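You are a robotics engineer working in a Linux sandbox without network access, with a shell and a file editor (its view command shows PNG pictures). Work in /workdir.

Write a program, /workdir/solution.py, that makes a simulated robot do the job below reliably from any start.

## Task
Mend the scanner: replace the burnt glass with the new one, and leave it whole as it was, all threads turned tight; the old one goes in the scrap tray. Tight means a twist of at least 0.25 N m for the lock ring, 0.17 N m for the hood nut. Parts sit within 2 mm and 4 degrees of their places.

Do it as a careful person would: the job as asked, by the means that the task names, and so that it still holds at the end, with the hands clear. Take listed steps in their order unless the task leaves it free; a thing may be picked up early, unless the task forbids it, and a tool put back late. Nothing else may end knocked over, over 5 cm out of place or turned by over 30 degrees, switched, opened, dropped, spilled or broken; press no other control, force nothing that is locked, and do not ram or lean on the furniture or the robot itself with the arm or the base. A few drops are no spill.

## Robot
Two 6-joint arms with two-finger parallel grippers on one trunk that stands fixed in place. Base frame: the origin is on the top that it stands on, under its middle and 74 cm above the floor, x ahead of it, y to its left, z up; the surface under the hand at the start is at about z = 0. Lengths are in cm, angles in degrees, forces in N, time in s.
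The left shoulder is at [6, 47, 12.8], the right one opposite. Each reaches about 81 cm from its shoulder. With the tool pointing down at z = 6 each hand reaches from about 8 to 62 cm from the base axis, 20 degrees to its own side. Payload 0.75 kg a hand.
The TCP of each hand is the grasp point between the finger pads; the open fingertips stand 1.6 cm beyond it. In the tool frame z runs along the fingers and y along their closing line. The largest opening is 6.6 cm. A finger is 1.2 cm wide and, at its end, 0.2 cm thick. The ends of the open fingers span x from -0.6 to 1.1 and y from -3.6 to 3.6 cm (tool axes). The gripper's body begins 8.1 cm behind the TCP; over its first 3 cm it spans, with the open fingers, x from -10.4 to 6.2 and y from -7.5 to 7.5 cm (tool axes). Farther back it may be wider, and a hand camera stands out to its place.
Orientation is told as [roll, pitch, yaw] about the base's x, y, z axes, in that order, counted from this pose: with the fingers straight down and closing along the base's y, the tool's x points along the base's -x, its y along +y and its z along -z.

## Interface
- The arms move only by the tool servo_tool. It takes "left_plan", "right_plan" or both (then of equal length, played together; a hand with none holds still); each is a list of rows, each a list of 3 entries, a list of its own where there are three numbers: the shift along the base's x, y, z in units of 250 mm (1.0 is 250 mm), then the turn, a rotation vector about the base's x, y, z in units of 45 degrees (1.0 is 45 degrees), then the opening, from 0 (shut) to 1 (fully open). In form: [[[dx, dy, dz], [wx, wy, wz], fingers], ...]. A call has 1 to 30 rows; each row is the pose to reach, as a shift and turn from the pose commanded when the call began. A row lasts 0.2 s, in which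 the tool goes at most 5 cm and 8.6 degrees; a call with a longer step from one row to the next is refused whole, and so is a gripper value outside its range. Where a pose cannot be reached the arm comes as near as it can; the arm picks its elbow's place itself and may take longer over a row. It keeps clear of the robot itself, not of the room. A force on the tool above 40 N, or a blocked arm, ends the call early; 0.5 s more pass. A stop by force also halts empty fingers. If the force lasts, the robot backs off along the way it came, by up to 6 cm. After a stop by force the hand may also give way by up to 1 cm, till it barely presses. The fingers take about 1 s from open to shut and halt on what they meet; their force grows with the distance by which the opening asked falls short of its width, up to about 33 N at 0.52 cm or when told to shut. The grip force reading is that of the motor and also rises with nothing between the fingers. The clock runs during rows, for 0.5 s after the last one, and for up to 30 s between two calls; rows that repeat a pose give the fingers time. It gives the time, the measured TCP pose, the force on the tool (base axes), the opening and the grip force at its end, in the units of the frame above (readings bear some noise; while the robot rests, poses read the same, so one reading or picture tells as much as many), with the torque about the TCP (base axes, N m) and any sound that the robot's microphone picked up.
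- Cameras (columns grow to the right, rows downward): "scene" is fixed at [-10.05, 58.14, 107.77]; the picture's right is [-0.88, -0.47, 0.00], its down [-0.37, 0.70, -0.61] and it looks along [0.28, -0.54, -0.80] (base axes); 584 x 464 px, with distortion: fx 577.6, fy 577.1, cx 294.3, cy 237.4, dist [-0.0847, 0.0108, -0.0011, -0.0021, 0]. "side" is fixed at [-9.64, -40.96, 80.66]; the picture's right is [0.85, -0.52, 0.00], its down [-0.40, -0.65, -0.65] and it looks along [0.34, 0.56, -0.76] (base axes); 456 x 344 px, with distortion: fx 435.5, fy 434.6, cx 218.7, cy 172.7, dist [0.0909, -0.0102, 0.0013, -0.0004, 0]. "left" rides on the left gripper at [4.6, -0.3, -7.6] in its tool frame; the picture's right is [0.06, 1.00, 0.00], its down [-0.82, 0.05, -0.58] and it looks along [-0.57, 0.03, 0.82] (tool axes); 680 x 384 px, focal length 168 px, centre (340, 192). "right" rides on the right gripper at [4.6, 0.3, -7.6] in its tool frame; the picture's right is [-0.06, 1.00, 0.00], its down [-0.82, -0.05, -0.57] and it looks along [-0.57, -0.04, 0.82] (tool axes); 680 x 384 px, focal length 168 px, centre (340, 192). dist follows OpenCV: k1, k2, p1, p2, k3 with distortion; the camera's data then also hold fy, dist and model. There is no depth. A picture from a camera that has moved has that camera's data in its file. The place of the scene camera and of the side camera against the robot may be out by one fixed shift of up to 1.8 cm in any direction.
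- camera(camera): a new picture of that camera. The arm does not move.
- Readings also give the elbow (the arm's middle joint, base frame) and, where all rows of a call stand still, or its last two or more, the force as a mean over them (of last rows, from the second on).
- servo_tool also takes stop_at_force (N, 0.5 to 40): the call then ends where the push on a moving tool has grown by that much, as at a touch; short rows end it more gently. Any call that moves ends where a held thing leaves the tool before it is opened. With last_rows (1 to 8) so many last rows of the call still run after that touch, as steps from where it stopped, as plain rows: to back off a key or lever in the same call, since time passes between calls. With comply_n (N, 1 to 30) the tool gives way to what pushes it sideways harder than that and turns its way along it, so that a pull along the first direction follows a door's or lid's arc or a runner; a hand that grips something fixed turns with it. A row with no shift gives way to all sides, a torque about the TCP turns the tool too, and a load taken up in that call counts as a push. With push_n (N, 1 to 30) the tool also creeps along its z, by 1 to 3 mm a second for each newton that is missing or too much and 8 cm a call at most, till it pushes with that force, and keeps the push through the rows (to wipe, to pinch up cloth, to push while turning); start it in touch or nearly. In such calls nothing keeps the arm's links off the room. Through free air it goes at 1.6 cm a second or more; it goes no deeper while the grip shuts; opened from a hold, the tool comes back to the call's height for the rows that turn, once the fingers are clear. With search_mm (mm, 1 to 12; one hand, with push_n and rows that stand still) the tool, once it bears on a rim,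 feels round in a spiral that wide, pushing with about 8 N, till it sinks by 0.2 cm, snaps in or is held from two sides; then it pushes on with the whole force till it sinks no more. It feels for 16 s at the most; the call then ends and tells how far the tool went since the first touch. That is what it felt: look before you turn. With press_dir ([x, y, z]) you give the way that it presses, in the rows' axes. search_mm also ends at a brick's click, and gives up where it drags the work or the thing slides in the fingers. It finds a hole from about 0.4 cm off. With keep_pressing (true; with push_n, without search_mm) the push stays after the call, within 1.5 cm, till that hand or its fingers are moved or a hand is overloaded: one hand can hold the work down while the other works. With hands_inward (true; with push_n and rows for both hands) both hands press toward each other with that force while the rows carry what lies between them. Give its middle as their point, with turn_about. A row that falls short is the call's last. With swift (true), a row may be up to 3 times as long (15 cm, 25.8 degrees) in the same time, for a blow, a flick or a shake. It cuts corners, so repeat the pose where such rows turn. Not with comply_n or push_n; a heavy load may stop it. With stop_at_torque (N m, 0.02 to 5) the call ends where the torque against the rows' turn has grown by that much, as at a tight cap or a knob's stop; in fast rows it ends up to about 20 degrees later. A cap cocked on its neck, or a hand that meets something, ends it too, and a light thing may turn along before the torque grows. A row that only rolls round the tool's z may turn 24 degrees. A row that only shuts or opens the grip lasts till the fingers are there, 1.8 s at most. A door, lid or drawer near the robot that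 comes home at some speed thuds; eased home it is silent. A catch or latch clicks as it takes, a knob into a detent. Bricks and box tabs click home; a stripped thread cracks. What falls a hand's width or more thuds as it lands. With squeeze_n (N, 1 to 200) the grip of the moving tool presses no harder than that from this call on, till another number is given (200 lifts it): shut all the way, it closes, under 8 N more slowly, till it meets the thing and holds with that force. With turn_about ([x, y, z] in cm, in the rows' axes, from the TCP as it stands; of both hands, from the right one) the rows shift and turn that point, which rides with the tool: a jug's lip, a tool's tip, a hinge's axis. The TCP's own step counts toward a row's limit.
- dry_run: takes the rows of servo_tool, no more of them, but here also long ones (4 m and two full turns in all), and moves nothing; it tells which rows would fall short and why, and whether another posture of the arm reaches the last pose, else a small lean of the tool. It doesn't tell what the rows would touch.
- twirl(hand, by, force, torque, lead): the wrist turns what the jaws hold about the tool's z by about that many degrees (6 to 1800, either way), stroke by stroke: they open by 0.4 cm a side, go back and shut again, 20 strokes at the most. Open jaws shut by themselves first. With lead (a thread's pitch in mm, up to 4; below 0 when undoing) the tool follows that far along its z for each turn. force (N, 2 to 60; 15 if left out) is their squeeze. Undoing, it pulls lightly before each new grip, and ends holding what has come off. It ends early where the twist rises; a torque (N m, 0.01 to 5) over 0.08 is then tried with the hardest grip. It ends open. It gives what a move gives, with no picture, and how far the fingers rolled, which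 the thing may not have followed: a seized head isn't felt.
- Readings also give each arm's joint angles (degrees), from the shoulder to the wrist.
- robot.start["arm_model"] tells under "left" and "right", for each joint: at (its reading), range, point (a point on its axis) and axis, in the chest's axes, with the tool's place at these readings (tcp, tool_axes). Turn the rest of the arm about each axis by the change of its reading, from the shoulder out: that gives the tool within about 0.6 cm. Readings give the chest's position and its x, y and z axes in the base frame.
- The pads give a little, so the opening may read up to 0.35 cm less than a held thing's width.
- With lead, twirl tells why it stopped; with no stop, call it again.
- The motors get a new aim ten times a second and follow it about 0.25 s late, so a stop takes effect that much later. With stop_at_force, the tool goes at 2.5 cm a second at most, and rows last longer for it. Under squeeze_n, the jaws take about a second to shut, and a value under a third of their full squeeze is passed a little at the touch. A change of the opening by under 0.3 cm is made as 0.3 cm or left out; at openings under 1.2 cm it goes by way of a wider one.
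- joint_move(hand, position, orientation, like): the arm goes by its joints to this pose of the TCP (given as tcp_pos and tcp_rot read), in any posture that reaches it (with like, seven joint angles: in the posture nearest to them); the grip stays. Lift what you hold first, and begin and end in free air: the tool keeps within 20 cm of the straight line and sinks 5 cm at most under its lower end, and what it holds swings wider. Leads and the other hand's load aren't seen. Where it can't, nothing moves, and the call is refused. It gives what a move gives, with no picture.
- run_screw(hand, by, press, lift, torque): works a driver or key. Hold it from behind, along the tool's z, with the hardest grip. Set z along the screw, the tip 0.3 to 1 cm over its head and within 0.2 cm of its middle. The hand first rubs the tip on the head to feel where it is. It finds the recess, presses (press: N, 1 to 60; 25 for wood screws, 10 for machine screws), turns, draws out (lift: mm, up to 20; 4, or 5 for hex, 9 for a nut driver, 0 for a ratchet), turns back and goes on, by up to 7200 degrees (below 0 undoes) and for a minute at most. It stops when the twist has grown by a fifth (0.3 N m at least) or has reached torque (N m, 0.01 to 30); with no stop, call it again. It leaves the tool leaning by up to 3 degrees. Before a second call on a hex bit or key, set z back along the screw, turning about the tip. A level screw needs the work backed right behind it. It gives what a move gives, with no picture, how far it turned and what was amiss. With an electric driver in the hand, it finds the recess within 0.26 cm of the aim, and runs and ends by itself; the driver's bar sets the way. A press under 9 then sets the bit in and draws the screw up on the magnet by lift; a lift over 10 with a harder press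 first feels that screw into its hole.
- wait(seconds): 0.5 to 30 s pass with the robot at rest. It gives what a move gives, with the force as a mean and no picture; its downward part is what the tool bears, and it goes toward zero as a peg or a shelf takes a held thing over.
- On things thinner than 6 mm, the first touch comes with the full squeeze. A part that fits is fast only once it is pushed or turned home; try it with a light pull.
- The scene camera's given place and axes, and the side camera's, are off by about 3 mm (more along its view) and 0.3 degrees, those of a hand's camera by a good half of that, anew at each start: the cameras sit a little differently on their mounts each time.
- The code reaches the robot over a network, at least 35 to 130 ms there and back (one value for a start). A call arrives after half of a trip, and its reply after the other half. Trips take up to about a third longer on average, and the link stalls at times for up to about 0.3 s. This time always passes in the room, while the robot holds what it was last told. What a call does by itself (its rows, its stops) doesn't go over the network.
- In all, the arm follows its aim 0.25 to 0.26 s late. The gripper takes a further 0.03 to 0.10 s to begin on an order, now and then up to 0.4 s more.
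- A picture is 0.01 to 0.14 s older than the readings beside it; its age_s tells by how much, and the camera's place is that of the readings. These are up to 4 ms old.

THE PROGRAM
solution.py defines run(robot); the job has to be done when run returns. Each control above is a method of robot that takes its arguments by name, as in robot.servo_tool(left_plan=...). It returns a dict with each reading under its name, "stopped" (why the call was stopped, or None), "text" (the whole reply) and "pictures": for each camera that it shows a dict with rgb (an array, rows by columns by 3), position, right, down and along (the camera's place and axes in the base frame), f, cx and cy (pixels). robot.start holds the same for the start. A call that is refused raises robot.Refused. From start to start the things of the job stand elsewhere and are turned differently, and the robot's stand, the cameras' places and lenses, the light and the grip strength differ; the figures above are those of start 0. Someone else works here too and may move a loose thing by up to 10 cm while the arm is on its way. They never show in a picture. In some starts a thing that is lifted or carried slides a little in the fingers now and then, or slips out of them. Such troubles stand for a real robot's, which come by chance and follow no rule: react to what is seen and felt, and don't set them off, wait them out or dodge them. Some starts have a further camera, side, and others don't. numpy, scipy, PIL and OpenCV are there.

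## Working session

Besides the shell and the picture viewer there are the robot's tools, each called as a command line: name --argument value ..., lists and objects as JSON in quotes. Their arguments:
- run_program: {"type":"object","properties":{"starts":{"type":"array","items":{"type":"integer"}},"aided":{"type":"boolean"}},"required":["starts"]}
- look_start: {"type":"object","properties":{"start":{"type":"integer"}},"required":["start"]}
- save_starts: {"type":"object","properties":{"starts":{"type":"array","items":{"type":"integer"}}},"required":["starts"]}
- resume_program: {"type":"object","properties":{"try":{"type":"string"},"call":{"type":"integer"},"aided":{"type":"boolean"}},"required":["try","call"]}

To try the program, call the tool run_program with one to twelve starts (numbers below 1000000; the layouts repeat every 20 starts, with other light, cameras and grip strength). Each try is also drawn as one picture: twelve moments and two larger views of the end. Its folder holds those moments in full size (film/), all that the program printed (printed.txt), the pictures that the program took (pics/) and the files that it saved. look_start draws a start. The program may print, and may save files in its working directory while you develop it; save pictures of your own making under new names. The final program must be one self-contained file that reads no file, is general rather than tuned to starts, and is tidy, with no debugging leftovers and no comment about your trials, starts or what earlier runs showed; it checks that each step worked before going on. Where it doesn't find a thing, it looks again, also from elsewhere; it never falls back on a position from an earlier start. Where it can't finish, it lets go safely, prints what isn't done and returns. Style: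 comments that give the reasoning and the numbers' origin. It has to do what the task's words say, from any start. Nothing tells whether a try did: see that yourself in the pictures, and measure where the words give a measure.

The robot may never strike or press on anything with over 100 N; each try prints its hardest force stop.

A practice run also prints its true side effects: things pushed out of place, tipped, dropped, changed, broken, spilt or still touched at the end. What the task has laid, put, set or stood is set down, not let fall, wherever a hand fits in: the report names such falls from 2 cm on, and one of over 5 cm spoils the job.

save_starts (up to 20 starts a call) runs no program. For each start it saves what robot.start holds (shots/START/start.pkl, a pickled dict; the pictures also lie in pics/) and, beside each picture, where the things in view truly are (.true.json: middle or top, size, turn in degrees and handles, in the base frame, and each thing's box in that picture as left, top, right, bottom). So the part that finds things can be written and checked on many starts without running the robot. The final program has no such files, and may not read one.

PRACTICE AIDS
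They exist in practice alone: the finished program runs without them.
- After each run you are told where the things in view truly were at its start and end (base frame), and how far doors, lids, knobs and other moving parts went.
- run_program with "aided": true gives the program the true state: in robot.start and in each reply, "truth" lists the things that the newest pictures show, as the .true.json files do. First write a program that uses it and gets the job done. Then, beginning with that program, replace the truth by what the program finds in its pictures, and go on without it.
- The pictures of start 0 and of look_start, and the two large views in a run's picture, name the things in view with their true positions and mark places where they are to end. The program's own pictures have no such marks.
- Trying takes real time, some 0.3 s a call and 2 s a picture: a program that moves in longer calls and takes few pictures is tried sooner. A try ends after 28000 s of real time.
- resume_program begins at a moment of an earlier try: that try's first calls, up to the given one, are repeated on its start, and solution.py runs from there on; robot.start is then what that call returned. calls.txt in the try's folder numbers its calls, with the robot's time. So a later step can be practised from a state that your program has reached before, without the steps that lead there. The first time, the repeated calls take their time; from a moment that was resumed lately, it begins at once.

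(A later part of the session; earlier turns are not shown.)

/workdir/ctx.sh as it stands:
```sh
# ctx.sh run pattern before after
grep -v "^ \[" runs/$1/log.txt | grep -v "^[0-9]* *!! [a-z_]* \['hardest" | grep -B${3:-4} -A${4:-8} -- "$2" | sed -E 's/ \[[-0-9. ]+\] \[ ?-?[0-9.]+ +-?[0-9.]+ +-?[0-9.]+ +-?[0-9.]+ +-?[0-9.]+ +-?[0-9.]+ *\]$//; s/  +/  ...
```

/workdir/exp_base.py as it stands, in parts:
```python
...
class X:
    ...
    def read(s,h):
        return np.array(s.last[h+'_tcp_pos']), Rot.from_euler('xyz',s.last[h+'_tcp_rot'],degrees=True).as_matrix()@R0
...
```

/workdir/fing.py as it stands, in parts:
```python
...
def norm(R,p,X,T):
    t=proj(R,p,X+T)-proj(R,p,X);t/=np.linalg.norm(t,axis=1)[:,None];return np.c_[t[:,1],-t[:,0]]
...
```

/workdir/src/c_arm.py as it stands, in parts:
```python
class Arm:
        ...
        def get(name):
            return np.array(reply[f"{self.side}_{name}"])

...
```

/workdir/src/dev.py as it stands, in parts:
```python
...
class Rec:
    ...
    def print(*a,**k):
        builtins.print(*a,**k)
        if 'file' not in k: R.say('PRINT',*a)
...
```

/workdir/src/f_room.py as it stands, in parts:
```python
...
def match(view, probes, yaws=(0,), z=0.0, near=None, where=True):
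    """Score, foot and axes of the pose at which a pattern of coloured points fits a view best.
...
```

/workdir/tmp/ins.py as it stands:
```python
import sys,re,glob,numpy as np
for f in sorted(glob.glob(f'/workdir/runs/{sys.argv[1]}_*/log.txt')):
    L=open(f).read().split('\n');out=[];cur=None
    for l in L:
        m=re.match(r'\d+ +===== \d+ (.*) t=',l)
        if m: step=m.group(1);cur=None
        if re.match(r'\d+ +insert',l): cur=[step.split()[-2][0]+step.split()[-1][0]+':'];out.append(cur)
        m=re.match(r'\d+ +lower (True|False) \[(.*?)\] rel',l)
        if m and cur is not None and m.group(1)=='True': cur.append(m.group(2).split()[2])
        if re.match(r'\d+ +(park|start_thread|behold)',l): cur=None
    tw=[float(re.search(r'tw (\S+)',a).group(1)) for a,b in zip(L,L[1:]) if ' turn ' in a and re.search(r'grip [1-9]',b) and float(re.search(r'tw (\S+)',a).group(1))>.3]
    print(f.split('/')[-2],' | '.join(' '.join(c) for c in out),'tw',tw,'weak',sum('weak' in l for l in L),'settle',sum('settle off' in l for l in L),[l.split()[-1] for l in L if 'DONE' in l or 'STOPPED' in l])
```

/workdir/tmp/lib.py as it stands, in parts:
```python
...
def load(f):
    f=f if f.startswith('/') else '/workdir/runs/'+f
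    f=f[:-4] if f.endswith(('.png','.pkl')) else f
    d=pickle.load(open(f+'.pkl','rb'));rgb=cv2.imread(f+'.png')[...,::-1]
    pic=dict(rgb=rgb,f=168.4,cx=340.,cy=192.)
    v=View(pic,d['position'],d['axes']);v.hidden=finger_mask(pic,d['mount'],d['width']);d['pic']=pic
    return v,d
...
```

```bash
cd /workdir; python3 - <<'E'
import pickle,glob,numpy as np
np.set_printoptions(suppress=True,linewidth=200,precision=1)
for f in sorted(glob.glob('shots/*/start.pkl'),key=lambda f:int(f.split('/')[1])):
    s=pickle.load(open(f,'rb'))
    print(f.split('/')[1],*[ (np.array(s[k+'_tcp_pos']),np.array(s[k+'_tcp_rot']),np.array(s[k+'_joint angles'])[[1,3,5]]) for k in('left','right')], np.array(s['arm_model']['right']['point'][1]))
E
cat tmp/br.py
```

```text
0 (array([33. , 12.8, 27.4]), array([ 1. ,  0.8, -0.4]), array([ 18.2,  56.6, 106.5])) (array([ 32.6, -13.4,  27.4]), array([-0.9,  0.6,  0.5]), array([ 16.4,  59.2, 105.5])) [  6. -47.   0.]
1 (array([28.2,  6.5, 27.2]), array([ 1.2,  0.7, -0.4]), array([ 25.8,  44.8, 110.9])) (array([ 32.9, -25.9,  27.5]), array([-0.7,  0.8,  0.1]), array([-2. , 83.4, 99.7])) [  6. -47.   0.]
2 (array([31.6, 27.4, 27.5]), array([ 0.7,  0.9, -0.2]), array([-5.8, 87.7, 99.2])) (array([28.4, -4.1, 27.3]), array([-1.1,  0.7,  0.4]), array([ 34.5,  29.6, 117.2])) [  6. -47.   0.]
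3 (array([34.9, 36.9, 27.5]), array([ 0.4,  1. , -0.1]), array([-8.9, 91. , 99. ])) (array([28.6, -3. , 27.3]), array([-0.8,  0.5,  0.6]), array([ 42.4,  14.6, 123.9])) [  6. -47.   0.]
4 (array([26.9, 10.7, 30.8]), array([ 1.1,  0.6, -0.4]), array([ 16.9,  51.7, 112.7])) (array([ 32.5, -13.7,  27.4]), array([-0.8,  0.7,  0.4]), array([ 15.7,  60.2, 105.2])) [  6. -47.   0.]
5 (array([27.9,  7.3, 27.3]), array([ 1.1,  0.6, -0.4]), array([ 23. ,  49.1, 109.1])) (array([ 31.4, -16.2,  27.4]), array([-0.8,  0.7,  0.3]), array([  9.6,  68.9, 102.6])) [  6. -47.   0.]
6 (array([31.9, 27.1, 27.5]), array([ 0.7,  0.9, -0.2]), array([-5. , 86.9, 99.3])) (array([ 30.1, -47. ,  32.4]), array([-0.1,  0.9,  0.2]), array([-19.,  91., 109.])) [  6. -47.   0.]
7 (array([30.1, 18.7, 27.4]), array([ 0.9,  0.8, -0.2]), array([  3.8,  76.4, 100.9])) (array([ 33.3, -11.8,  27.4]), array([-0.9,  0.7,  0.4]), array([ 20.5,  53. , 107.6])) [  6. -47.   0.]
8 (array([32.9, 12.8, 27.3]), array([ 1. ,  0.9, -0.3]), array([ 18.2,  56.6, 106.5])) (array([ 30.6, -17.8,  27.4]), array([-0.9,  0.8,  0.2]), array([  6.1,  73.6, 101.6])) [  6. -47.   0.]
9 (array([39.9, 39.2, 27.4]), array([ 0.3,  1.2, -0.1]), array([-0.8, 82.2, 99.9])) (array([ 30. , -47.1,  32.4]), array([ 0. ,  1. , -0.1]), array([-19.1,  91.1, 109. ])) [  6. -47.   0.]
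10 (array([28.2, 30.9, 35.7]), array([ 0.6,  0.8, -0.1]), array([-10.5,  76.3, 115.2])) (array([ 30. , -47. ,  32.4]), array([-0.1,  1. ,  0.2]), array([-19.1,  91.1, 109. ])) [  6. -47.   0.]
11 (array([32.7, 40.9, 33.2]), array([0.3, 1. , 0.1]), array([-12.3,  83.3, 110.1])) (array([ 30. , -47. ,  32.4]), array([-0.1,  0.9,  0.2]), array([-19.1,  91. , 109. ])) [  6. -47.   0.]
12 (array([30.1, 41.9, 31.7]), array([0.3, 1. , 0.1]), array([-18.3,  91.8, 107.5])) (array([ 30. , -47. ,  32.4]), array([ 0. ,  0.9, -0.2]), array([-19.1,  91.1, 109. ])) [  6. -47.   0.]
13 (array([37.1, 36. , 27.5]), array([0.4, 1. , 0. ]), array([-4.2, 86. , 99.3])) (array([ 30.1, -47. ,  32.4]), array([0. , 0.9, 0.1]), array([-19.,  91., 109.])) [  6. -47.   0.]
14 (array([32.4, 14.1, 27.4]), array([ 0.9,  0.8, -0.3]), array([ 14.8,  61.7, 104.8])) (array([ 26.9, -10.4,  30.6]), array([-1. ,  0.6, -0.1]), array([ 17.4,  51.2, 112.6])) [  6. -47.   0.]
15 (array([27.4,  9.5, 29.9]), array([ 1.1,  0.6, -0.3]), array([ 19.4,  49.6, 112.2])) (array([ 31.8, -15.3,  27.4]), array([-0.9,  0.7,  0.3]), array([ 11.9,  65.7, 103.5])) [  6. -47.   0.]
16 (array([40.2, 44.8, 27.5]), array([0.2, 1.1, 0. ]), array([-1.8, 83.2, 99.8])) (array([ 30. , -47. ,  32.4]), array([-0.1,  0.9,  0.3]), array([-19.,  91., 109.])) [  6. -47.   0.]
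17 (array([29.4, 19.7, 27.5]), array([ 0.9,  0.7, -0.2]), array([  1.5,  79.3, 100.3])) (array([ 30.1, -47. ,  32.4]), array([ 0.1,  1. , -0.2]), array([-19. ,  91.1, 109. ])) [  6. -47.   0.]
18 (array([32.6, 13.7, 27.4]), array([ 0.9,  0.7, -0.2]), array([ 15.9,  60. , 105.3])) (array([27.2, -9.3, 27.3]), array([-1. ,  0.7,  0.4]), array([ 17.4,  57.8, 106. ])) [  6. -47.   0.]
19 (array([35.4, 29.1, 27.5]), array([ 0.7,  0.9, -0.1]), array([-1.6, 83. , 99.8])) (array([28.3, -4.9, 27.2]), array([-1.2,  0.7,  0.5]), array([ 31.1,  35.8, 114.5])) [  6. -47.   0.]
33 (array([32.8, 26. , 27.5]), array([ 0.7,  0.9, -0.2]), array([-2.3, 83.8, 99.6])) (array([28.8, -2.7, 26.1]), array([-1.9,  1.1,  0.5]), array([ 45.8,  10.5, 125.9])) [  6. -47.   0.]
34 (array([33. , 12.8, 27.3]), array([ 1. ,  0.8, -0.3]), array([ 18.2,  56.5, 106.5])) (array([ 31.2, -16.5,  27.4]), array([-0.9,  0.8, -0.3]), array([  9. ,  69.7, 102.5])) [  6. -47.   0.]
35 (array([28.1,  6.8, 27.3]), array([ 1.1,  0.6, -0.4]), array([ 24.8,  46.3, 110.2])) (array([ 29.8, -19.2,  30.9]), array([-0.9,  0.6,  0.2]), array([  4.3,  69.1, 107.7])) [  6. -47.   0.]
36 (array([33.4, 46.1, 34.6]), array([0.1, 1. , 0.1]), array([-11.4,  79.6, 112.9])) (array([ 30. , -47. ,  32.4]), array([-0.1,  0.9,  0.4]), array([-19.,  91., 109.])) [  6. -47.   0.]
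37 (array([28.5, 21. , 29.5]), array([ 0.8,  0.7, -0.2]), array([ -0.9,  78.3, 103.7])) (array([ 30.1, -47. ,  32.4]), array([ 0.1,  1. , -0.2]), array([-19.,  91., 109.])) [  6. -47.   0.]
38 (array([32.6, 13.6, 27.3]), array([ 0.9,  0.7, -0.2]), array([ 16.1,  59.7, 105.4])) (array([ 33. , -12.4,  27.3]), array([-1. ,  0.8,  0.4]), array([ 19. ,  55.5, 106.9])) [  6. -47.   0.]
39 (array([29.1, 20.2, 27.5]), array([ 0.9,  0.7, -0.2]), array([  0.2,  80.8, 100.1])) (array([28.5, -3.8, 27.2]), array([-1.1,  0.7,  0.6]), array([ 36.3,  26.4, 118.6])) [  6. -47.   0.]
40 (array([32. , 15.2, 27.4]), array([ 0.9,  0.8, -0.2]), array([ 12.4,  65.1, 103.8])) (array([ 33.3, -11.6,  27.3]), array([-0.9,  0.8,  0.4]), array([ 21.3,  51.8, 108.1])) [  6. -47.   0.]
41 (array([28.3,  6. , 27.3]), array([ 1.1,  0.6, -0.3]), array([ 27.1,  42.5, 111.7])) (array([ 28.8, -20.5,  27.5]), array([-0.8,  0.7,  0.2]), array([-0.5, 81.7, 99.9])) [  6. -47.   0.]
42 (array([30.5, 28.7, 34.6]), array([ 0.6,  0.9, -0.1]), array([ -5.2,  73. , 113.3])) (array([28.5, -3.5, 27.3]), array([-1.1,  0.6,  0.4]), array([ 38.1,  23.1, 120.2])) [  6. -47.   0.]
43 (array([29.6, 29.6, 34.6]), array([ 0.6,  0.9, -0.1]), array([ -7.7,  75.6, 113.2])) (array([28.6, -3.2, 27.2]), array([-1.1,  0.6,  0.6]), array([ 40.9,  17.6, 122.7])) [  6. -47.   0.]
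44 (array([32.8, 13.4, 27.3]), array([ 1. ,  0.8, -0.3]), array([ 16.8,  58.8, 105.7])) (array([27.4, -8.8, 27.3]), array([-1. ,  0.6,  0.4]), array([ 18.7,  55.8, 106.7])) [  6. -47.   0.]
45 (array([32.3, 14.2, 27.4]), array([ 0.9,  0.8, -0.3]), array([ 14.6,  62. , 104.7])) (array([ 32.4, -14.1,  27.4]), array([-0.9,  0.7,  0.4]), array([ 14.8,  61.6, 104.8])) [  6. -47.   0.]
46 (array([32.6, 32.6, 27.5]), array([ 0.5,  1. , -0.1]), array([-9.5, 91.7, 99. ])) (array([ 30.1, -47. ,  32.4]), array([-0.1,  0.9,  0.2]), array([-19. ,  91.1, 109. ])) [  6. -47.   0.]
47 (array([29.4, 19.8, 31.7]), array([ 0.8,  0.8, -0.1]), array([  3.5,  68.5, 109.1])) (array([27.5, -8.5, 27.4]), array([-1. ,  0.5,  0.4]), array([ 19.6,  54.4, 107.1])) [  6. -47.   0.]
48 (array([27.3,  9.3, 27.3]), array([ 1.1,  0.7, -0.4]), array([ 17.5,  57.8, 106.1])) (array([ 29.9, -18.9,  27.4]), array([-0.9,  0.8,  0.2]), array([  3.5,  76.8, 100.9])) [  6. -47.   0.]
49 (array([32.3, 38.7, 27.6]), array([0.3, 0.9, 0. ]), array([-14.5,  96.5,  99. ])) (array([ 30. , -47. ,  32.4]), array([ 0. ,  1. , -0.1]), array([-19.1,  91.1, 109. ])) [  6. -47.   0.]
50 (array([31.8, 35.1, 27.6]), array([ 0.3,  0.9, -0.1]), array([-13.,  95.,  99.])) (array([ 30. , -47. ,  32.4]), array([-0.1,  0.9,  0.2]), array([-19.1,  91.1, 109. ])) [  6. -47.   0.]
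51 (array([28.3, 30.9, 31.6]), array([ 0.6,  0.8, -0.1]), array([-13.1,  87.2, 106.9])) (array([ 30.1, -47. ,  32.4]), array([-0.1,  0.9,  0.2]), array([-19.,  91., 109.])) [  6. -47.   0.]
52 (array([32.4, 38.3, 32.8]), array([0.4, 1. , 0. ]), array([-11.8,  83.6, 109.3])) (array([ 30. , -47. ,  32.4]), array([ 0. ,  0.9, -0.2]), array([-19.1,  91.1, 109. ])) [  6. -47.   0.]
from idn import *
import held
SH2={'hood nut':NUT,'new glass':GLASS,'burnt glass':BURNT}
X=[]
for f in sorted(glob.glob('/workdir/runs/025*/p*.pkl'))+sorted(glob.glob('/workdir/runs/024*/p*.pkl')):
    d=pickle.load(open(f,'rb'));ch=Chain.__new__(Chain);ch.__dict__=d['chain'];tcp,A,_=ch.forward(d['q']+d['state'][Survey.span(d['hand'])][:6])
    for t in d['truth']:
        if t['name'] in SH2 and length((np.array(t['centre'])-tcp)[:2])<2.5 and tcp[2]-t['centre'][2]<9 and (t['centre'][2]<2 or d['held'] and d['held'][0]==t['name']) and (t['tilt']<3 or abs(t['tilt']-90)<3):
            X.append((f,t,d['held']))
X=X[::2]
V={f:load(f)[0] for f,*_ in X}
old=S.paint
def mk(lo,hi,s0,s1):
    def p(rgb,colour):
        if colour!='brass': return old(rgb,colour)
        h,s,v=np.moveaxis(cv2.cvtColor(np.ascontiguousarray(rgb,np.float32),cv2.COLOR_RGB2HSV),-1,0)
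        return ramp(h,*lo)*ramp(h,*hi)*ramp(s*v/(v+8),s0,s1)
    return p
for name,p in(('old',old),('a',mk((19,31),(85,72),.28,.45)),('b',mk((19,31),(95,80),.28,.45)),('c',mk((19,31),(85,72),.22,.38))):
    S.paint=p;R={}
    for f,t,h in X:
        v=V[f];v.colours={};sh=SH2[t['name']];ax=np.eye(3) if t['tilt']<3 else spin(t['yaw']-90)@rot([0,90,0])
        F,T,s=sh.fit(v,np.array(t['centre'])-sh.height/2*ax[:,2],ax,[1,1,.2,.5,.5,3],20)
        R.setdefault((t['name'][:5],'held' if h else 'table',t['tilt']>3),[]).append(s)
    print(name,*[f"{k[0]} {k[1]}{' side'*k[2]} {len(v)} {np.percentile(v,[0,50])} |" for k,v in sorted(R.items())])
```

```bash
cd /workdir; python3 tmp/ins.py 025; ./ctx.sh 025_start10 "tighten" 3 32 170 | head -120; cat runs/025_start10/printed.txt; ls runs/025_start10 | grep -v '^p0\|^p1' | head -30
```

```text
025_start10 ng: 7.39 | sr: | lr: 7.39 | th: 6.26 | hn: 7.2 | hn: 7.27 tw [0.52, 0.34, 0.34] weak 0 settle 4 ['real=954']
025_start13 ng: 7.38 | sr: | lr: 7.87 7.42 | th: | th: 6.27 | hn: 7.3 | hn: 7.32 tw [0.73, 0.44, 0.35] weak 0 settle 5 ['real=974']
025_start15 ng: 7.36 | sr: | lr: 7.44 | th: | hn: 7.29 | hn: 7.3 tw [0.56, 0.34, 0.35] weak 0 settle 3 ['real=944']
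025_start16 ng: 7.38 | sr: | lr: 7.39 | th: | hn: 7.22 | hn: 7.36 tw [0.48, 0.36, 0.36] weak 0 settle 4 ['real=963']
025_start23 ng: | sr: | lr: 7.36 | th: | hn: 7.39 | hn: 7.33 tw [0.54, 0.37, 0.39] weak 0 settle 6 ['real=956']
025_start28 ng: 7.41 | sr: | lr: 7.44 | th: 6.27 | hn: 7.22 | hn: 7.12 tw [0.47, 0.37, 0.35] weak 0 settle 9 ['real=988']
025_start3 ng: 7.36 | sr: | lr: 7.4 | th: | th: | hn: | hn: 7.31 | hn: 7.33 tw [0.69, 0.34, 0.37] weak 7 settle 2 ['real=1073']
025_start30 ng: 7.39 | sr: | lr: 7.44 | th: | hn: 7.26 | hn: 7.33 tw [0.9, 0.34, 0.38] weak 0 settle 7 ['real=977']
025_start33  tw [] weak 0 settle 0 []
025_start5 ng: 7.37 | sr: | lr: 7.42 | th: 6.24 | hn: 7.21 | hn: 7.28 tw [0.51, 0.34, 0.35] weak 0 settle 7 ['real=929']
025_start6 ng: 7.46 | sr: | lr: 7.39 | th: | hn: 7.22 | hn: 7.34 tw [0.45, 0.35, 0.37] weak 0 settle 5 ['real=1001']
025_start8 ng: 7.43 | sr: | lr: 7.83 7.43 | th: | th: 6.31 | hn: 7.26 | hn: 7.27 tw [0.52, 0.47, 0.37] weak 0 settle 7 ['real=1076']
419 start_thread l t=590.3 real=522
420 turn -195 False roll -159.05 tw 0.1 l [13.66 10.19 9.95] [ -0.4 0.4 121.1] F [-0.4 4.4 9.6] T 0.1 w 5.32
421 pull False l [13.68 10.19 9.96] [ -0.5 0.4 121. ] F [ 1.7 -0.8 -16.2] T -0.08 w 5.32
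421 tighten l lock ring t=594.7 real=527
422 grip 6.6 l [13.71 10.09 9.99] [ -0.3 0.8 121. ] F [ 0.3 -0.7 -0.6] T -0.04 w 6.6
427 grip 0.0 l [13.73 10.23 9.98] [ 0.2 0.4 79.5] F [ 1.6 -2.5 0.8] T -0.01 w 5.32
428 turn -290 False roll -130.82 tw 0.07 l [13.68 10.2 9.97] [ 0.5 0. 150.1] F [ 1.6 -2.3 1.3] T 0.07 w 5.32
429 grip 6.6 l [13.74 10.18 9.97] [ 0.5 0.2 150. ] F [ 0.7 -1.5 -0.1] T 0.01 w 6.6
432 grip 0.0 l [13.71 10.18 10.01] [-0.2 0.4 80.6] F [ 0.4 -0.9 2.3] T 0.03 w 5.32
433 turn -290 False roll -129.26 tw 0.08 l [13.69 10.17 9.98] [ 0.4 0.2 151.5] F [1.1 0.7 0.4] T 0.08 w 5.32
434 grip 6.6 l [13.74 10.15 9.97] [ 0.4 0.4 151.2] F [ 0.8 -2. 0.8] T -0.08 w 6.6
437 grip 0.0 l [13.68 10.15 9.98] [-0.3 0.6 80.6] F [ 1.5 -2.6 -0.5] T -0.07 w 5.28
438 turn -290 False roll -129.24 tw 0.09 l [13.72 10.15 9.95] [ 0.5 0.5 151.4] F [-0.5 0.3 -0.4] T 0.09 w 5.28
439 grip 6.6 l [13.82 10.09 9.95] [ 0.5 0.8 151.5] F [ 1.4 -2.4 0.4] T -0.07 w 6.56
441 grip 0.0 l [13.71 10.16 9.95] [-0.5 0.5 80. ] F [ 0.1 -1.8 0. ] T 0.0 w 5.24
442 !! servo_tool ['stopped in row 3 (left hand): the torque grew by the amount asked']
442 turn -290 True roll 140.71 tw -0.2 l [13.71 10.16 9.95] [-0.5 0.5 61.4] F [-0.4 0.8 0.3] T -0.2 w 5.24
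443 turn -12 False roll 131.27 tw 0.4 l [13.71 10.16 9.95] [-0.5 0.4 52. ] F [ 0.5 -0.8 2.1] T 0.4 w 5.24
444 turn -4 False roll 126.99 tw 0.52 l [13.71 10.16 9.95] [-0.4 0.4 47.8] F [-0.9 -1.6 0.7] T 0.52 w 5.24
445 grip 6.6 l [13.76 10.17 9.95] [-0.7 0.2 48.5] F [ 1.3 1.3 -1. ] T -0.04 w 6.6
446 ===== 10 put on the hood t=656.1 real=595
449 pick l hood t=656.1 real=595
452 travel l [30.45 44.37 11.67] [-0.1 -0.4 30.4] F [0.9 0. 0.5] T -0.04 w 6.0
453 see 0 l [30.45 44.37 11.67] [-0.1 -0.4 30.4] F [0.9 0. 0.5] T -0.04 w 6.0
453 behold [30.28 44.48 -0.05] 0.3 75.7 rel [16.71 34.19 -0.05] TRUE [31.2 44.4 3.2] tilt 0 yaw -15.0
455 see 0 l [30.53 44.56 8.81] [ 0.1 -0.1 30.9] F [-0.7 -0.7 1. ] T 0.02 w 6.0
455 behold [30.27 44.49 -0.03] 0.4 75.8 rel [16.7 34.21 -0.03] TRUE [31.2 44.4 3.2] tilt 0 yaw -15.0
459 grip 0.0 l [30.62 44.69 6.8 ] [-0.6 0.1 30.9] F [-0.1 0.5 0. ] T -0.03 w 4.0
461 see 0 tip [0.4 0.07 6.76] hold [ 0.79 -0.5 ] mid [30.26 44.58 5.53] rel [16.68 34.29 5.53] TRUE [31.2 44.5 5.5] tilt 0 yaw -14.0
461 insert l t=673.0 real=607
466 travel l [ 2.5 16.25 8.85] [ -0.3 0.7 -44.4] F [ 0.1 -0.4 0.3] T 0.02 w 4.0
468 travel l [14.11 9.85 17.5 ] [ -0.5 1.2 -44.9] F [0. 0.3 0.2] T 0.04 w 4.0
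469 see 3 tip [0.41 0.05 6.78] hold [ 0.66 -0.38] mid [13.75 10.21 13.93] rel [ 0.01 0.01 13.93] TRUE [14.5 10.1 13.9] tilt 1 yaw -90.0
471 lower False [13.85 10.29 10.07] rel [ 0.11 0.08 10.07] [ 1.1 -0.5 0.7]
472 see 3 tip [0.4 0.06 6.76] hold [ 0.73 -0.37] mid [13.86 10.28 13.29] rel [ 0.12 0.08 13.29] TRUE [14.6 10.2 13.3] tilt 1 yaw -90.0
480 lower False [13.75 10.25 7.9 ] rel [0.01 0.05 7.9 ] [-0.6 -1.5 -1. ]
--
521 start_thread l t=743.1 real=677
522 turn -286 False roll -159.74 tw 0.02 l [13.94 3.16 10.22] [ 0.4 0.1 119.4] F [1.1 1.9 7.5] T 0.02 w 2.24
523 pull False l [13.94 3.18 10.22] [ 0.3 0.2 119.5] F [ 0.5 -7.9 -3.2] T -0.07 w 2.24
523 tighten l hood nut t=748.7 real=683
524 grip 3.8 l [13.92 3.19 10.22] [ 0.5 0.3 119.6] F [-0.1 -1. -0.1] T 0.01 w 3.84
528 grip 0.0 l [13.9 3.15 10.31] [ 0.3 0.4 78. ] F [-0.4 1.6 -0.5] T 0.01 w 2.24
529 turn -290 False roll -130.49 tw 0.07 l [13.97 3.17 10.2 ] [ 0.7 -0.1 148.8] F [ 0.2 -1.8 1.7] T 0.07 w 2.24
530 grip 3.8 l [14.02 3.06 10.2 ] [ 1. 0.3 148.7] F [ 0.1 -2.5 -0.5] T -0.03 w 3.84
533 grip 0.0 l [13.91 3.08 10.24] [ 0.2 0.9 78.6] F [-0.7 1.5 0. ] T 0.01 w 2.24
534 turn -290 False roll -130.03 tw 0.08 l [14. 3.16 10.17] [ 1.1 0.2 149.3] F [-0.4 -0.2 0.5] T 0.08 w 2.24
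535 grip 3.8 l [14.03 3.04 10.18] [ 1.4 0.5 149.1] F [-0.6 -1.2 0.4] T -0.04 w 3.84
539 grip 0.0 l [13.93 3.19 10.31] [ 0.1 0. 78.6] F [-1.1 2.3 -0.2] T -0.01 w 2.24
540 turn -290 False roll -129.72 tw 0.07 l [13.93 3.19 10.24] [ 0.2 -0.2 149.3] F [-0.3 0.1 0. ] T 0.07 w 2.24
541 grip 3.8 l [13.93 3.18 10.25] [ 0.3 -0.1 149.2] F [ 0.7 0.4 -0.5] T 0.02 w 3.84
543 grip 0.0 l [13.93 3.21 10.28] [ 0. -0.1 78.6] F [-0.1 2.6 -0.4] T 0.02 w 2.24
544 turn -290 False roll -129.87 tw 0.09 l [13.89 3.2 10.21] [ 0.1 -0.1 149. ] F [0.8 4.2 0.2] T 0.09 w 2.24
545 grip 3.8 l [13.85 3.04 10.2 ] [ 0.5 0. 148.9] F [-0.2 -1.6 1.3] T 0.02 w 3.84
547 grip 0.0 l [13.91 3.18 10.23] [-0.1 0.1 78.4] F [ 0.1 -1.9 0. ] T 0.02 w 2.24
548 turn -290 False roll -130.09 tw 0.06 l [13.93 3.19 10.14] [ 0.1 0.1 148.7] F [-0.4 0.1 1. ] T 0.06 w 2.24
549 grip 3.8 l [13.85 3.03 10.15] [ 0.6 0.2 148.6] F [ 0.7 -2.8 -0.3] T 0.04 w 3.82
551 grip 0.0 l [13.93 3.24 10.16] [-0.1 0. 78.5] F [ 0.5 1.3 -0.9] T 0.09 w 2.24
552 turn -290 False roll -129.86 tw 0.09 l [13.88 3.21 10.08] [ 0.1 0.2 148.9] F [0.9 0.2 0.5] T 0.09 w 2.24
553 grip 3.8 l [13.95 3.04 10.11] [ 0.4 0.6 148.4] F [ 1.5 -2.9 0.4] T -0.04 w 3.84
555 grip 0.0 l [13.9 3.18 10.12] [-0.4 0.2 78.3] F [0.5 0.8 0.2] T 0.04 w 2.26
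556 !! servo_tool ['stopped in row 15 (left hand): the torque grew by the amount asked']
556 turn -290 True roll -0.02 tw -0.23 l [13.91 3.2 10.09] [ 0.3 -0.4 -81.4] F [ 0.8 -1.3 -0.1] T -0.23 w 2.24
557 turn -12 False roll -10.24 tw 0.25 l [13.92 3.17 10.09] [ 0.3 -0.5 -91.6] F [ 0.4 -1.7 1.2] T 0.25 w 2.24
558 turn -4 False roll -14.41 tw 0.24 l [13.91 3.2 10.09] [ 0.3 -0.3 -95.8] F [0.4 0.9 0.6] T 0.24 w 2.24
559 turn -4 False roll -18.48 tw 0.34 l [13.92 3.23 10.09] [ 0.3 -0.2 -99.8] F [-0.4 -0.2 -0.3] T 0.34 w 2.24
560 grip 3.8 l [13.87 3.32 10.1 ] [ 0.3 0.1 -99. ] F [-0.1 -0.1 1. ] T -0.01 w 3.84
561 ===== 12 put on the hood nut t=852.8 real=783
563 pick l hood nut t=852.8 real=784
565 travel l [18.24 25.84 8.2 ] [ 0.1 -0.3 -74.2] F [0.8 0.8 1.3] T -0.05 w 3.84
566 see 0 l [18.24 25.84 8.2 ] [ 0.1 -0.3 -74.2] F [0.8 0.8 1.3] T -0.05 w 3.84
566 behold [18.08 26.3 -0.05] 0.0 170.4 rel [ 4.31 16.11 -0.05] TRUE [18.9 26.1 1.4] tilt 0 yaw 156.0
567 settle off [-0.13 -0. -0.06]
--
584 start_thread l t=876.8 real=811
585 turn -192 False roll -158.23 tw 0.07 l [13.82 17.1 10.35] [ -0.2 0.8 124.4] F [-1.1 4. 11.6] T 0.07 w 2.24
586 pull False l [13.82 17.11 10.36] [ -0.7 1.3 124.4] F [ 1.6 -4.1 -11. ] T -0.06 w 2.24
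586 tighten l hood nut t=881.0 real=816
587 grip 3.8 l [13.88 16.95 10.37] [ -0.9 2.7 124.6] F [ 0.4 -2.5 -0.8] T -0.01 w 3.84
590 grip 0.0 l [13.84 16.88 10.43] [-0.9 1.4 79.8] F [-0.4 -2.4 0.2] T -0.01 w 2.24
591 turn -290 False roll -131.47 tw 0.05 l [14.03 16.95 10.39] [ 0.3 1.5 151. ] F [-0.3 -1.9 -0.5] T 0.05 w 2.24
592 grip 3.8 l [14.19 16.9 10.4 ] [ -0. 2.4 151.3] F [ 0.4 -0.2 0.4] T -0.06 w 3.84
599 grip 0.0 l [13.91 17.05 10.2 ] [-0.1 0.3 80.9] F [ 0.5 -1.4 0.5] T -0.03 w 2.24
600 turn -290 False roll -131.27 tw 0.1 l [13.87 17.04 10.1 ] [ -0.5 0.1 151.5] F [-0.2 -1.9 -0.2] T 0.1 w 2.24
601 grip 3.8 l [13.98 17.04 10.14] [ -0.9 0.7 151.1] F [ 1.1 -0.2 -0.6] T -0.04 w 3.84
604 grip 0.0 l [13.88 17.12 10.18] [-0.3 -0.7 81.8] F [ 1. -1.2 -0.1] T -0.02 w 2.24
605 turn -290 False roll -129.76 tw 0.06 l [13.8 17.05 10.13] [ -1.1 0.2 152.3] F [ 1.2 -0.7 2. ] T 0.06 w 2.24
606 grip 3.8 l [13.84 17.1 10.14] [ -1.7 0.5 152.4] F [ 0. -0.6 -1.3] T -0.02 w 3.84
610 grip 0.0 l [13.91 17.24 10.06] [ 0.1 -0.4 81.3] F [ 0.1 -0.5 -0.3] T 0.03 w 2.24
611 turn -290 False roll -131.14 tw 0.06 l [13.69 17.11 9.98] [ -1. -0.4 151.3] F [-0.5 1.8 0.8] T 0.06 w 2.24
612 grip 3.8 l [13.78 17.32 10. ] [ -2. -0.1 151.5] F [ 0.7 0.4 -0.7] T -0.03 w 3.84
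616 grip 0.0 l [13.91 17.12 10.09] [-0.1 -0.3 80.8] F [ 0.2 -0.1 1.1] T -0.01 w 2.24
617 turn -290 False roll -131.44 tw 0.05 l [13.8 17.07 10. ] [ -1. -0.3 151.1] F [-2.1 0.1 3.7] T 0.05 w 2.24
618 grip 3.8 l [13.94 17.15 10. ] [ -1.8 0.2 150.9] F [ 0.1 2.1 -0.5] T -0.04 w 3.84
622 grip 0.0 l [13.9 17.1 10.04] [-0.1 -0.2 81. ] F [ 0.1 -0.8 1.7] T -0.04 w 2.24
623 turn -290 False roll -130.88 tw 0.07 l [13.83 17.03 9.98] [ -1.1 -0.2 151.6] F [-1.2 0.7 0.8] T 0.07 w 2.26
624 grip 3.8 l [13.96 17.18 10.01] [ -1.8 0.2 151.3] F [-0.8 1.3 0. ] T -0.04 w 3.76
628 grip 0.0 l [13.92 17.09 10.01] [ 0.1 -0.2 81.6] F [ 1. -0.3 3.1] T -0.03 w 2.24
629 !! servo_tool ['stopped in row 22 (left hand): the torque grew by the amount asked']
629 turn -290 True roll -87.73 tw -0.19 l [13.83 16.99 9.96] [ -0.8 0.4 -165.1] F [0. 0.5 0.6] T -0.19 w 2.24
630 turn -12 False roll -97.51 tw 0.28 l [13.82 17. 9.96] [ -0.9 0.2 -174.8] F [0.1 0.9 1.8] T 0.28 w 2.24
631 turn -4 False roll -101.72 tw 0.3 l [13.82 16.99 9.96] [ -0.9 0.1 -178.9] F [-0.9 -0.5 2. ] T 0.3 w 2.24
632 turn -4 False roll -105.8 tw 0.23 l [13.8 17. 9.96] [ -0.8 -0.1 177.1] F [-0.4 2.7 1.9] T 0.23 w 2.24
633 turn -4 False roll -109.54 tw 0.34 l [13.8 17.01 9.95] [ -0.9 -0.1 173.3] F [-0.3 1.4 2.2] T 0.34 w 2.24
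634 grip 3.8 l [13.77 17. 9.95] [ -0.8 -0.3 174.3] F [-0.1 0.8 0.2] T -0.04 w 3.84
637 travel l [33.72 42.36 30.9 ] [ 1.2 1. -9.2] F [-1.5 0.7 -1.8] T -0.04 w 3.84
637 DONE t=1016.8 real=954
calls.txt
ck0000_0.pkl
ck0008_1.pkl
ck0076_2.pkl
ck0147_3.pkl
ck0175_4.pkl
ck0223_5.pkl
ck0251_6.pkl
ck0316_7.pkl
ck0349_8.pkl
ck0379_9.pkl
ck0446_10.pkl
ck0492_11.pkl
ck0561_12.pkl
film
film.png
log.pkl
log.txt
pics
printed.txt
solution.py
```

```bash
cd /workdir; python3 - <<'E'
import glob,pickle,numpy as np,re
for f in sorted(glob.glob('runs/025_*/log.txt')):
    L=open(f).read().split('\n');out=[];tot=None;last=None;tw=[]
    for l in L:
        if re.match(r'\d+ +start_thread',l): tot=0;tw=[]
        m=re.match(r'\d+ +turn (\S+) (True|False) roll (\S+) tw (\S+)',l)
        if m and tot is not None:
            ang=float(m.group(1));r=float(m.group(3))
            if m.group(2)=='True': tot+=160-r;tw.append('*')
            else:
                tot+=-ang
                if abs(ang)<20: tw.append(m.group(4))
        if tot is not None and ('=====' in l or 'DONE' in l): out.append(f'{tot/360:.2f} '+' '.join(tw));tot=None
    print(f.split('/')[1],' | '.join(out))
E
```

```text
025_start10 3.06 * 0.4 0.52 | 6.13 * 0.25 0.24 0.34 | 6.12 * 0.28 0.3 0.23 0.34
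025_start13 3.14 * 0.73 | 6.12 * 0.44 | 6.10 * 0.33 0.24 0.26 0.35
025_start15 3.06 * 0.37 0.44 0.56 | 6.11 * 0.31 0.34 | 6.07 * 0.35
025_start16 3.05 * 0.48 | 6.08 * 0.36 | 6.07 * 0.36
025_start23 3.05 * 0.35 0.42 0.54 | 6.12 * 0.27 0.3 0.37 | 6.11 * 0.3 0.32 0.29 0.39
025_start28 3.05 * 0.38 0.47 | 6.10 * 0.37 | 6.09 * 0.35
025_start3 3.07 * 0.69 | 6.08 * 0.34 | 6.09 * 0.37
025_start30 3.06 * 0.9 | 6.10 * 0.33 0.31 0.34 | 6.09 * 0.27 0.38
025_start33 
025_start5 3.03 * 0.33 0.44 0.51 | 6.10 * 0.34 | 6.11 * 0.3 0.22 0.33 0.35
025_start6 3.03 * 0.36 0.45 | 6.09 * 0.33 0.35 | 6.09 * 0.3 0.37
025_start8 3.06 * 0.44 0.52 | 6.10 * 0.47 | 6.10 * 0.27 0.31 0.37
```

```bash
cd /workdir; for r in runs/025_*; do echo "== $r"; grep -h "PRINT" $r/log.txt | cut -c1-150; done; grep -h "PRINT" runs/01[0-8]_*/log.txt | sed -E 's/^[0-9]+ +//' | sort | uniq -c | sort -rn | head -30
```

```text
== runs/025_start10
== runs/025_start13
407  PRINT the hood is not where it was; trying again
444  PRINT stopped in row 7 (left hand): the held thing left the tool; the commanded pose is now the measured one; trying again
== runs/025_start15
385  PRINT the hood is not where it was; trying again
== runs/025_start16
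== runs/025_start23
== runs/025_start28
== runs/025_start3
282  PRINT the new glass has moved; trying again
432  PRINT stopped in row 2 (left hand): the held thing left the tool; the commanded pose is now the measured one; trying again
496  PRINT stopped in row 7 (left hand): the held thing left the tool; the commanded pose is now the measured one; trying again
== runs/025_start30
== runs/025_start33
== runs/025_start5
== runs/025_start6
== runs/025_start8
463  PRINT stopped in row 1 (left hand): the held thing left the tool; the commanded pose is now the measured one; trying again
612  PRINT stopped in row 6 (left hand): the held thing left the tool; the commanded pose is now the measured one; trying again
      5 PRINT STOPPED gave up
      4 PRINT neither hand can get at the hood; trying again
      3 PRINT there is no room for the hood; trying again
      3 PRINT the hood nut is not where it was; trying again
      3 PRINT stopped in row 9 (right hand): the arm was blocked (upper arm on something outside); the commanded pose is now the measured one; trying again
      3 PRINT stopped in row 6 (left hand): the held thing left the tool; the commanded pose is now the measured one; trying again
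      3 PRINT neither hand can get at the burnt glass; trying again
      2 PRINT the hood nut sits askew in the fingers; trying again
      2 PRINT stopped in row 4 (left hand): the held thing left the tool; the commanded pose is now the measured one; trying again
      2 PRINT nothing bears the lock ring; trying again
      1 PRINT there is no room for the hood
      1 PRINT the thread of the hood nut does not take; trying again
      1 PRINT the seal ring is not where it was; trying again
      1 PRINT the seal ring does not sit right; trying again
      1 PRINT the seal ring does not go onto its seat; trying again
      1 PRINT the new glass does not go onto its seat; trying again
      1 PRINT the lock ring sits askew in the fingers; trying again
      1 PRINT the lock ring is not where it was; trying again
      1 PRINT the left hand finds no free way; trying again
      1 PRINT the left hand cannot bring the hood to its seat; trying again
      1 PRINT the hood nut is not where it was
      1 PRINT the fingers do not hold the burnt glass; trying again
      1 PRINT stopped in row 9 (right hand): the arm was blocked (upper arm on something outside); the commanded pose is now the measured one
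      1 PRINT stopped in row 8 (left hand): the held thing left the tool; the commanded pose is now the measured one; trying again
      1 PRINT stopped in row 6 (right hand): the held thing left the tool; the commanded pose is now the measured one; trying again
      1 PRINT stopped in row 15 (left hand): the held thing left the tool; the commanded pose is now the measured one; trying again
      1 PRINT stopped in row 1 (left hand): the held thing left the tool; the commanded pose is now the measured one; trying again
      1 PRINT neither hand can get at the hood
      1 PRINT neither hand can get at the burnt glass
      1 PRINT STOPPED the left hand finds no free way
```

```bash
cd /workdir; python3 - <<'E'
import glob,pickle,numpy as np
# jumps of loose things on the table that the hands did not cause
for r in sorted(glob.glob('runs/025_*'))+sorted(glob.glob('runs/018_*')):
    last={};out=[]
    for f in sorted(glob.glob(r+'/p*.pkl')):
        d=pickle.load(open(f,'rb'));h=d.get('held');h=h and h[0]
        for t in d['truth'] or []:
            if 'centre' not in t or t['name']=='hood nut': continue
            n=t['name'];c=np.array(t['centre'])
            if h and (h==n or h=='hood' and n=='air hood'): last.pop(n,None);continue
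            if n in last and np.linalg.norm(c-last[n])>1: out.append(f"{f[-20:].split('/')[-1][:5]} {n} {last[n]}->{c}")
            last[n]=c
    print(r[5:],*out,sep=' | ')
E
```

```text
025_start10
025_start13 | p0407 air hood [11.9 15.5  3.2]->[ 8.1 19.9  3.2]
025_start15 | p0385 air hood [37.1 11.1  3.2]->[35.4 17.3  3.2]
025_start16
025_start23
025_start28
025_start3
025_start30
025_start33
025_start5
025_start6
025_start8
018_start10
018_start11
018_start12
018_start13
018_start14
018_start2 | p0277 lock ring [25.5 24.7  1.3]->[22.5 18.3  1.3]
018_start3 | p0303 seal ring [26.8 33.3  0.5]->[32.  35.8  0.5] | p0309 seal ring [32.  35.8  0.5]->[33.  36.2  0.5]
018_start5
018_start6
018_start7 | p0270 lock ring [37.9 24.1  1.3]->[37.4 18.7  1.3]
018_start8
018_start9
```

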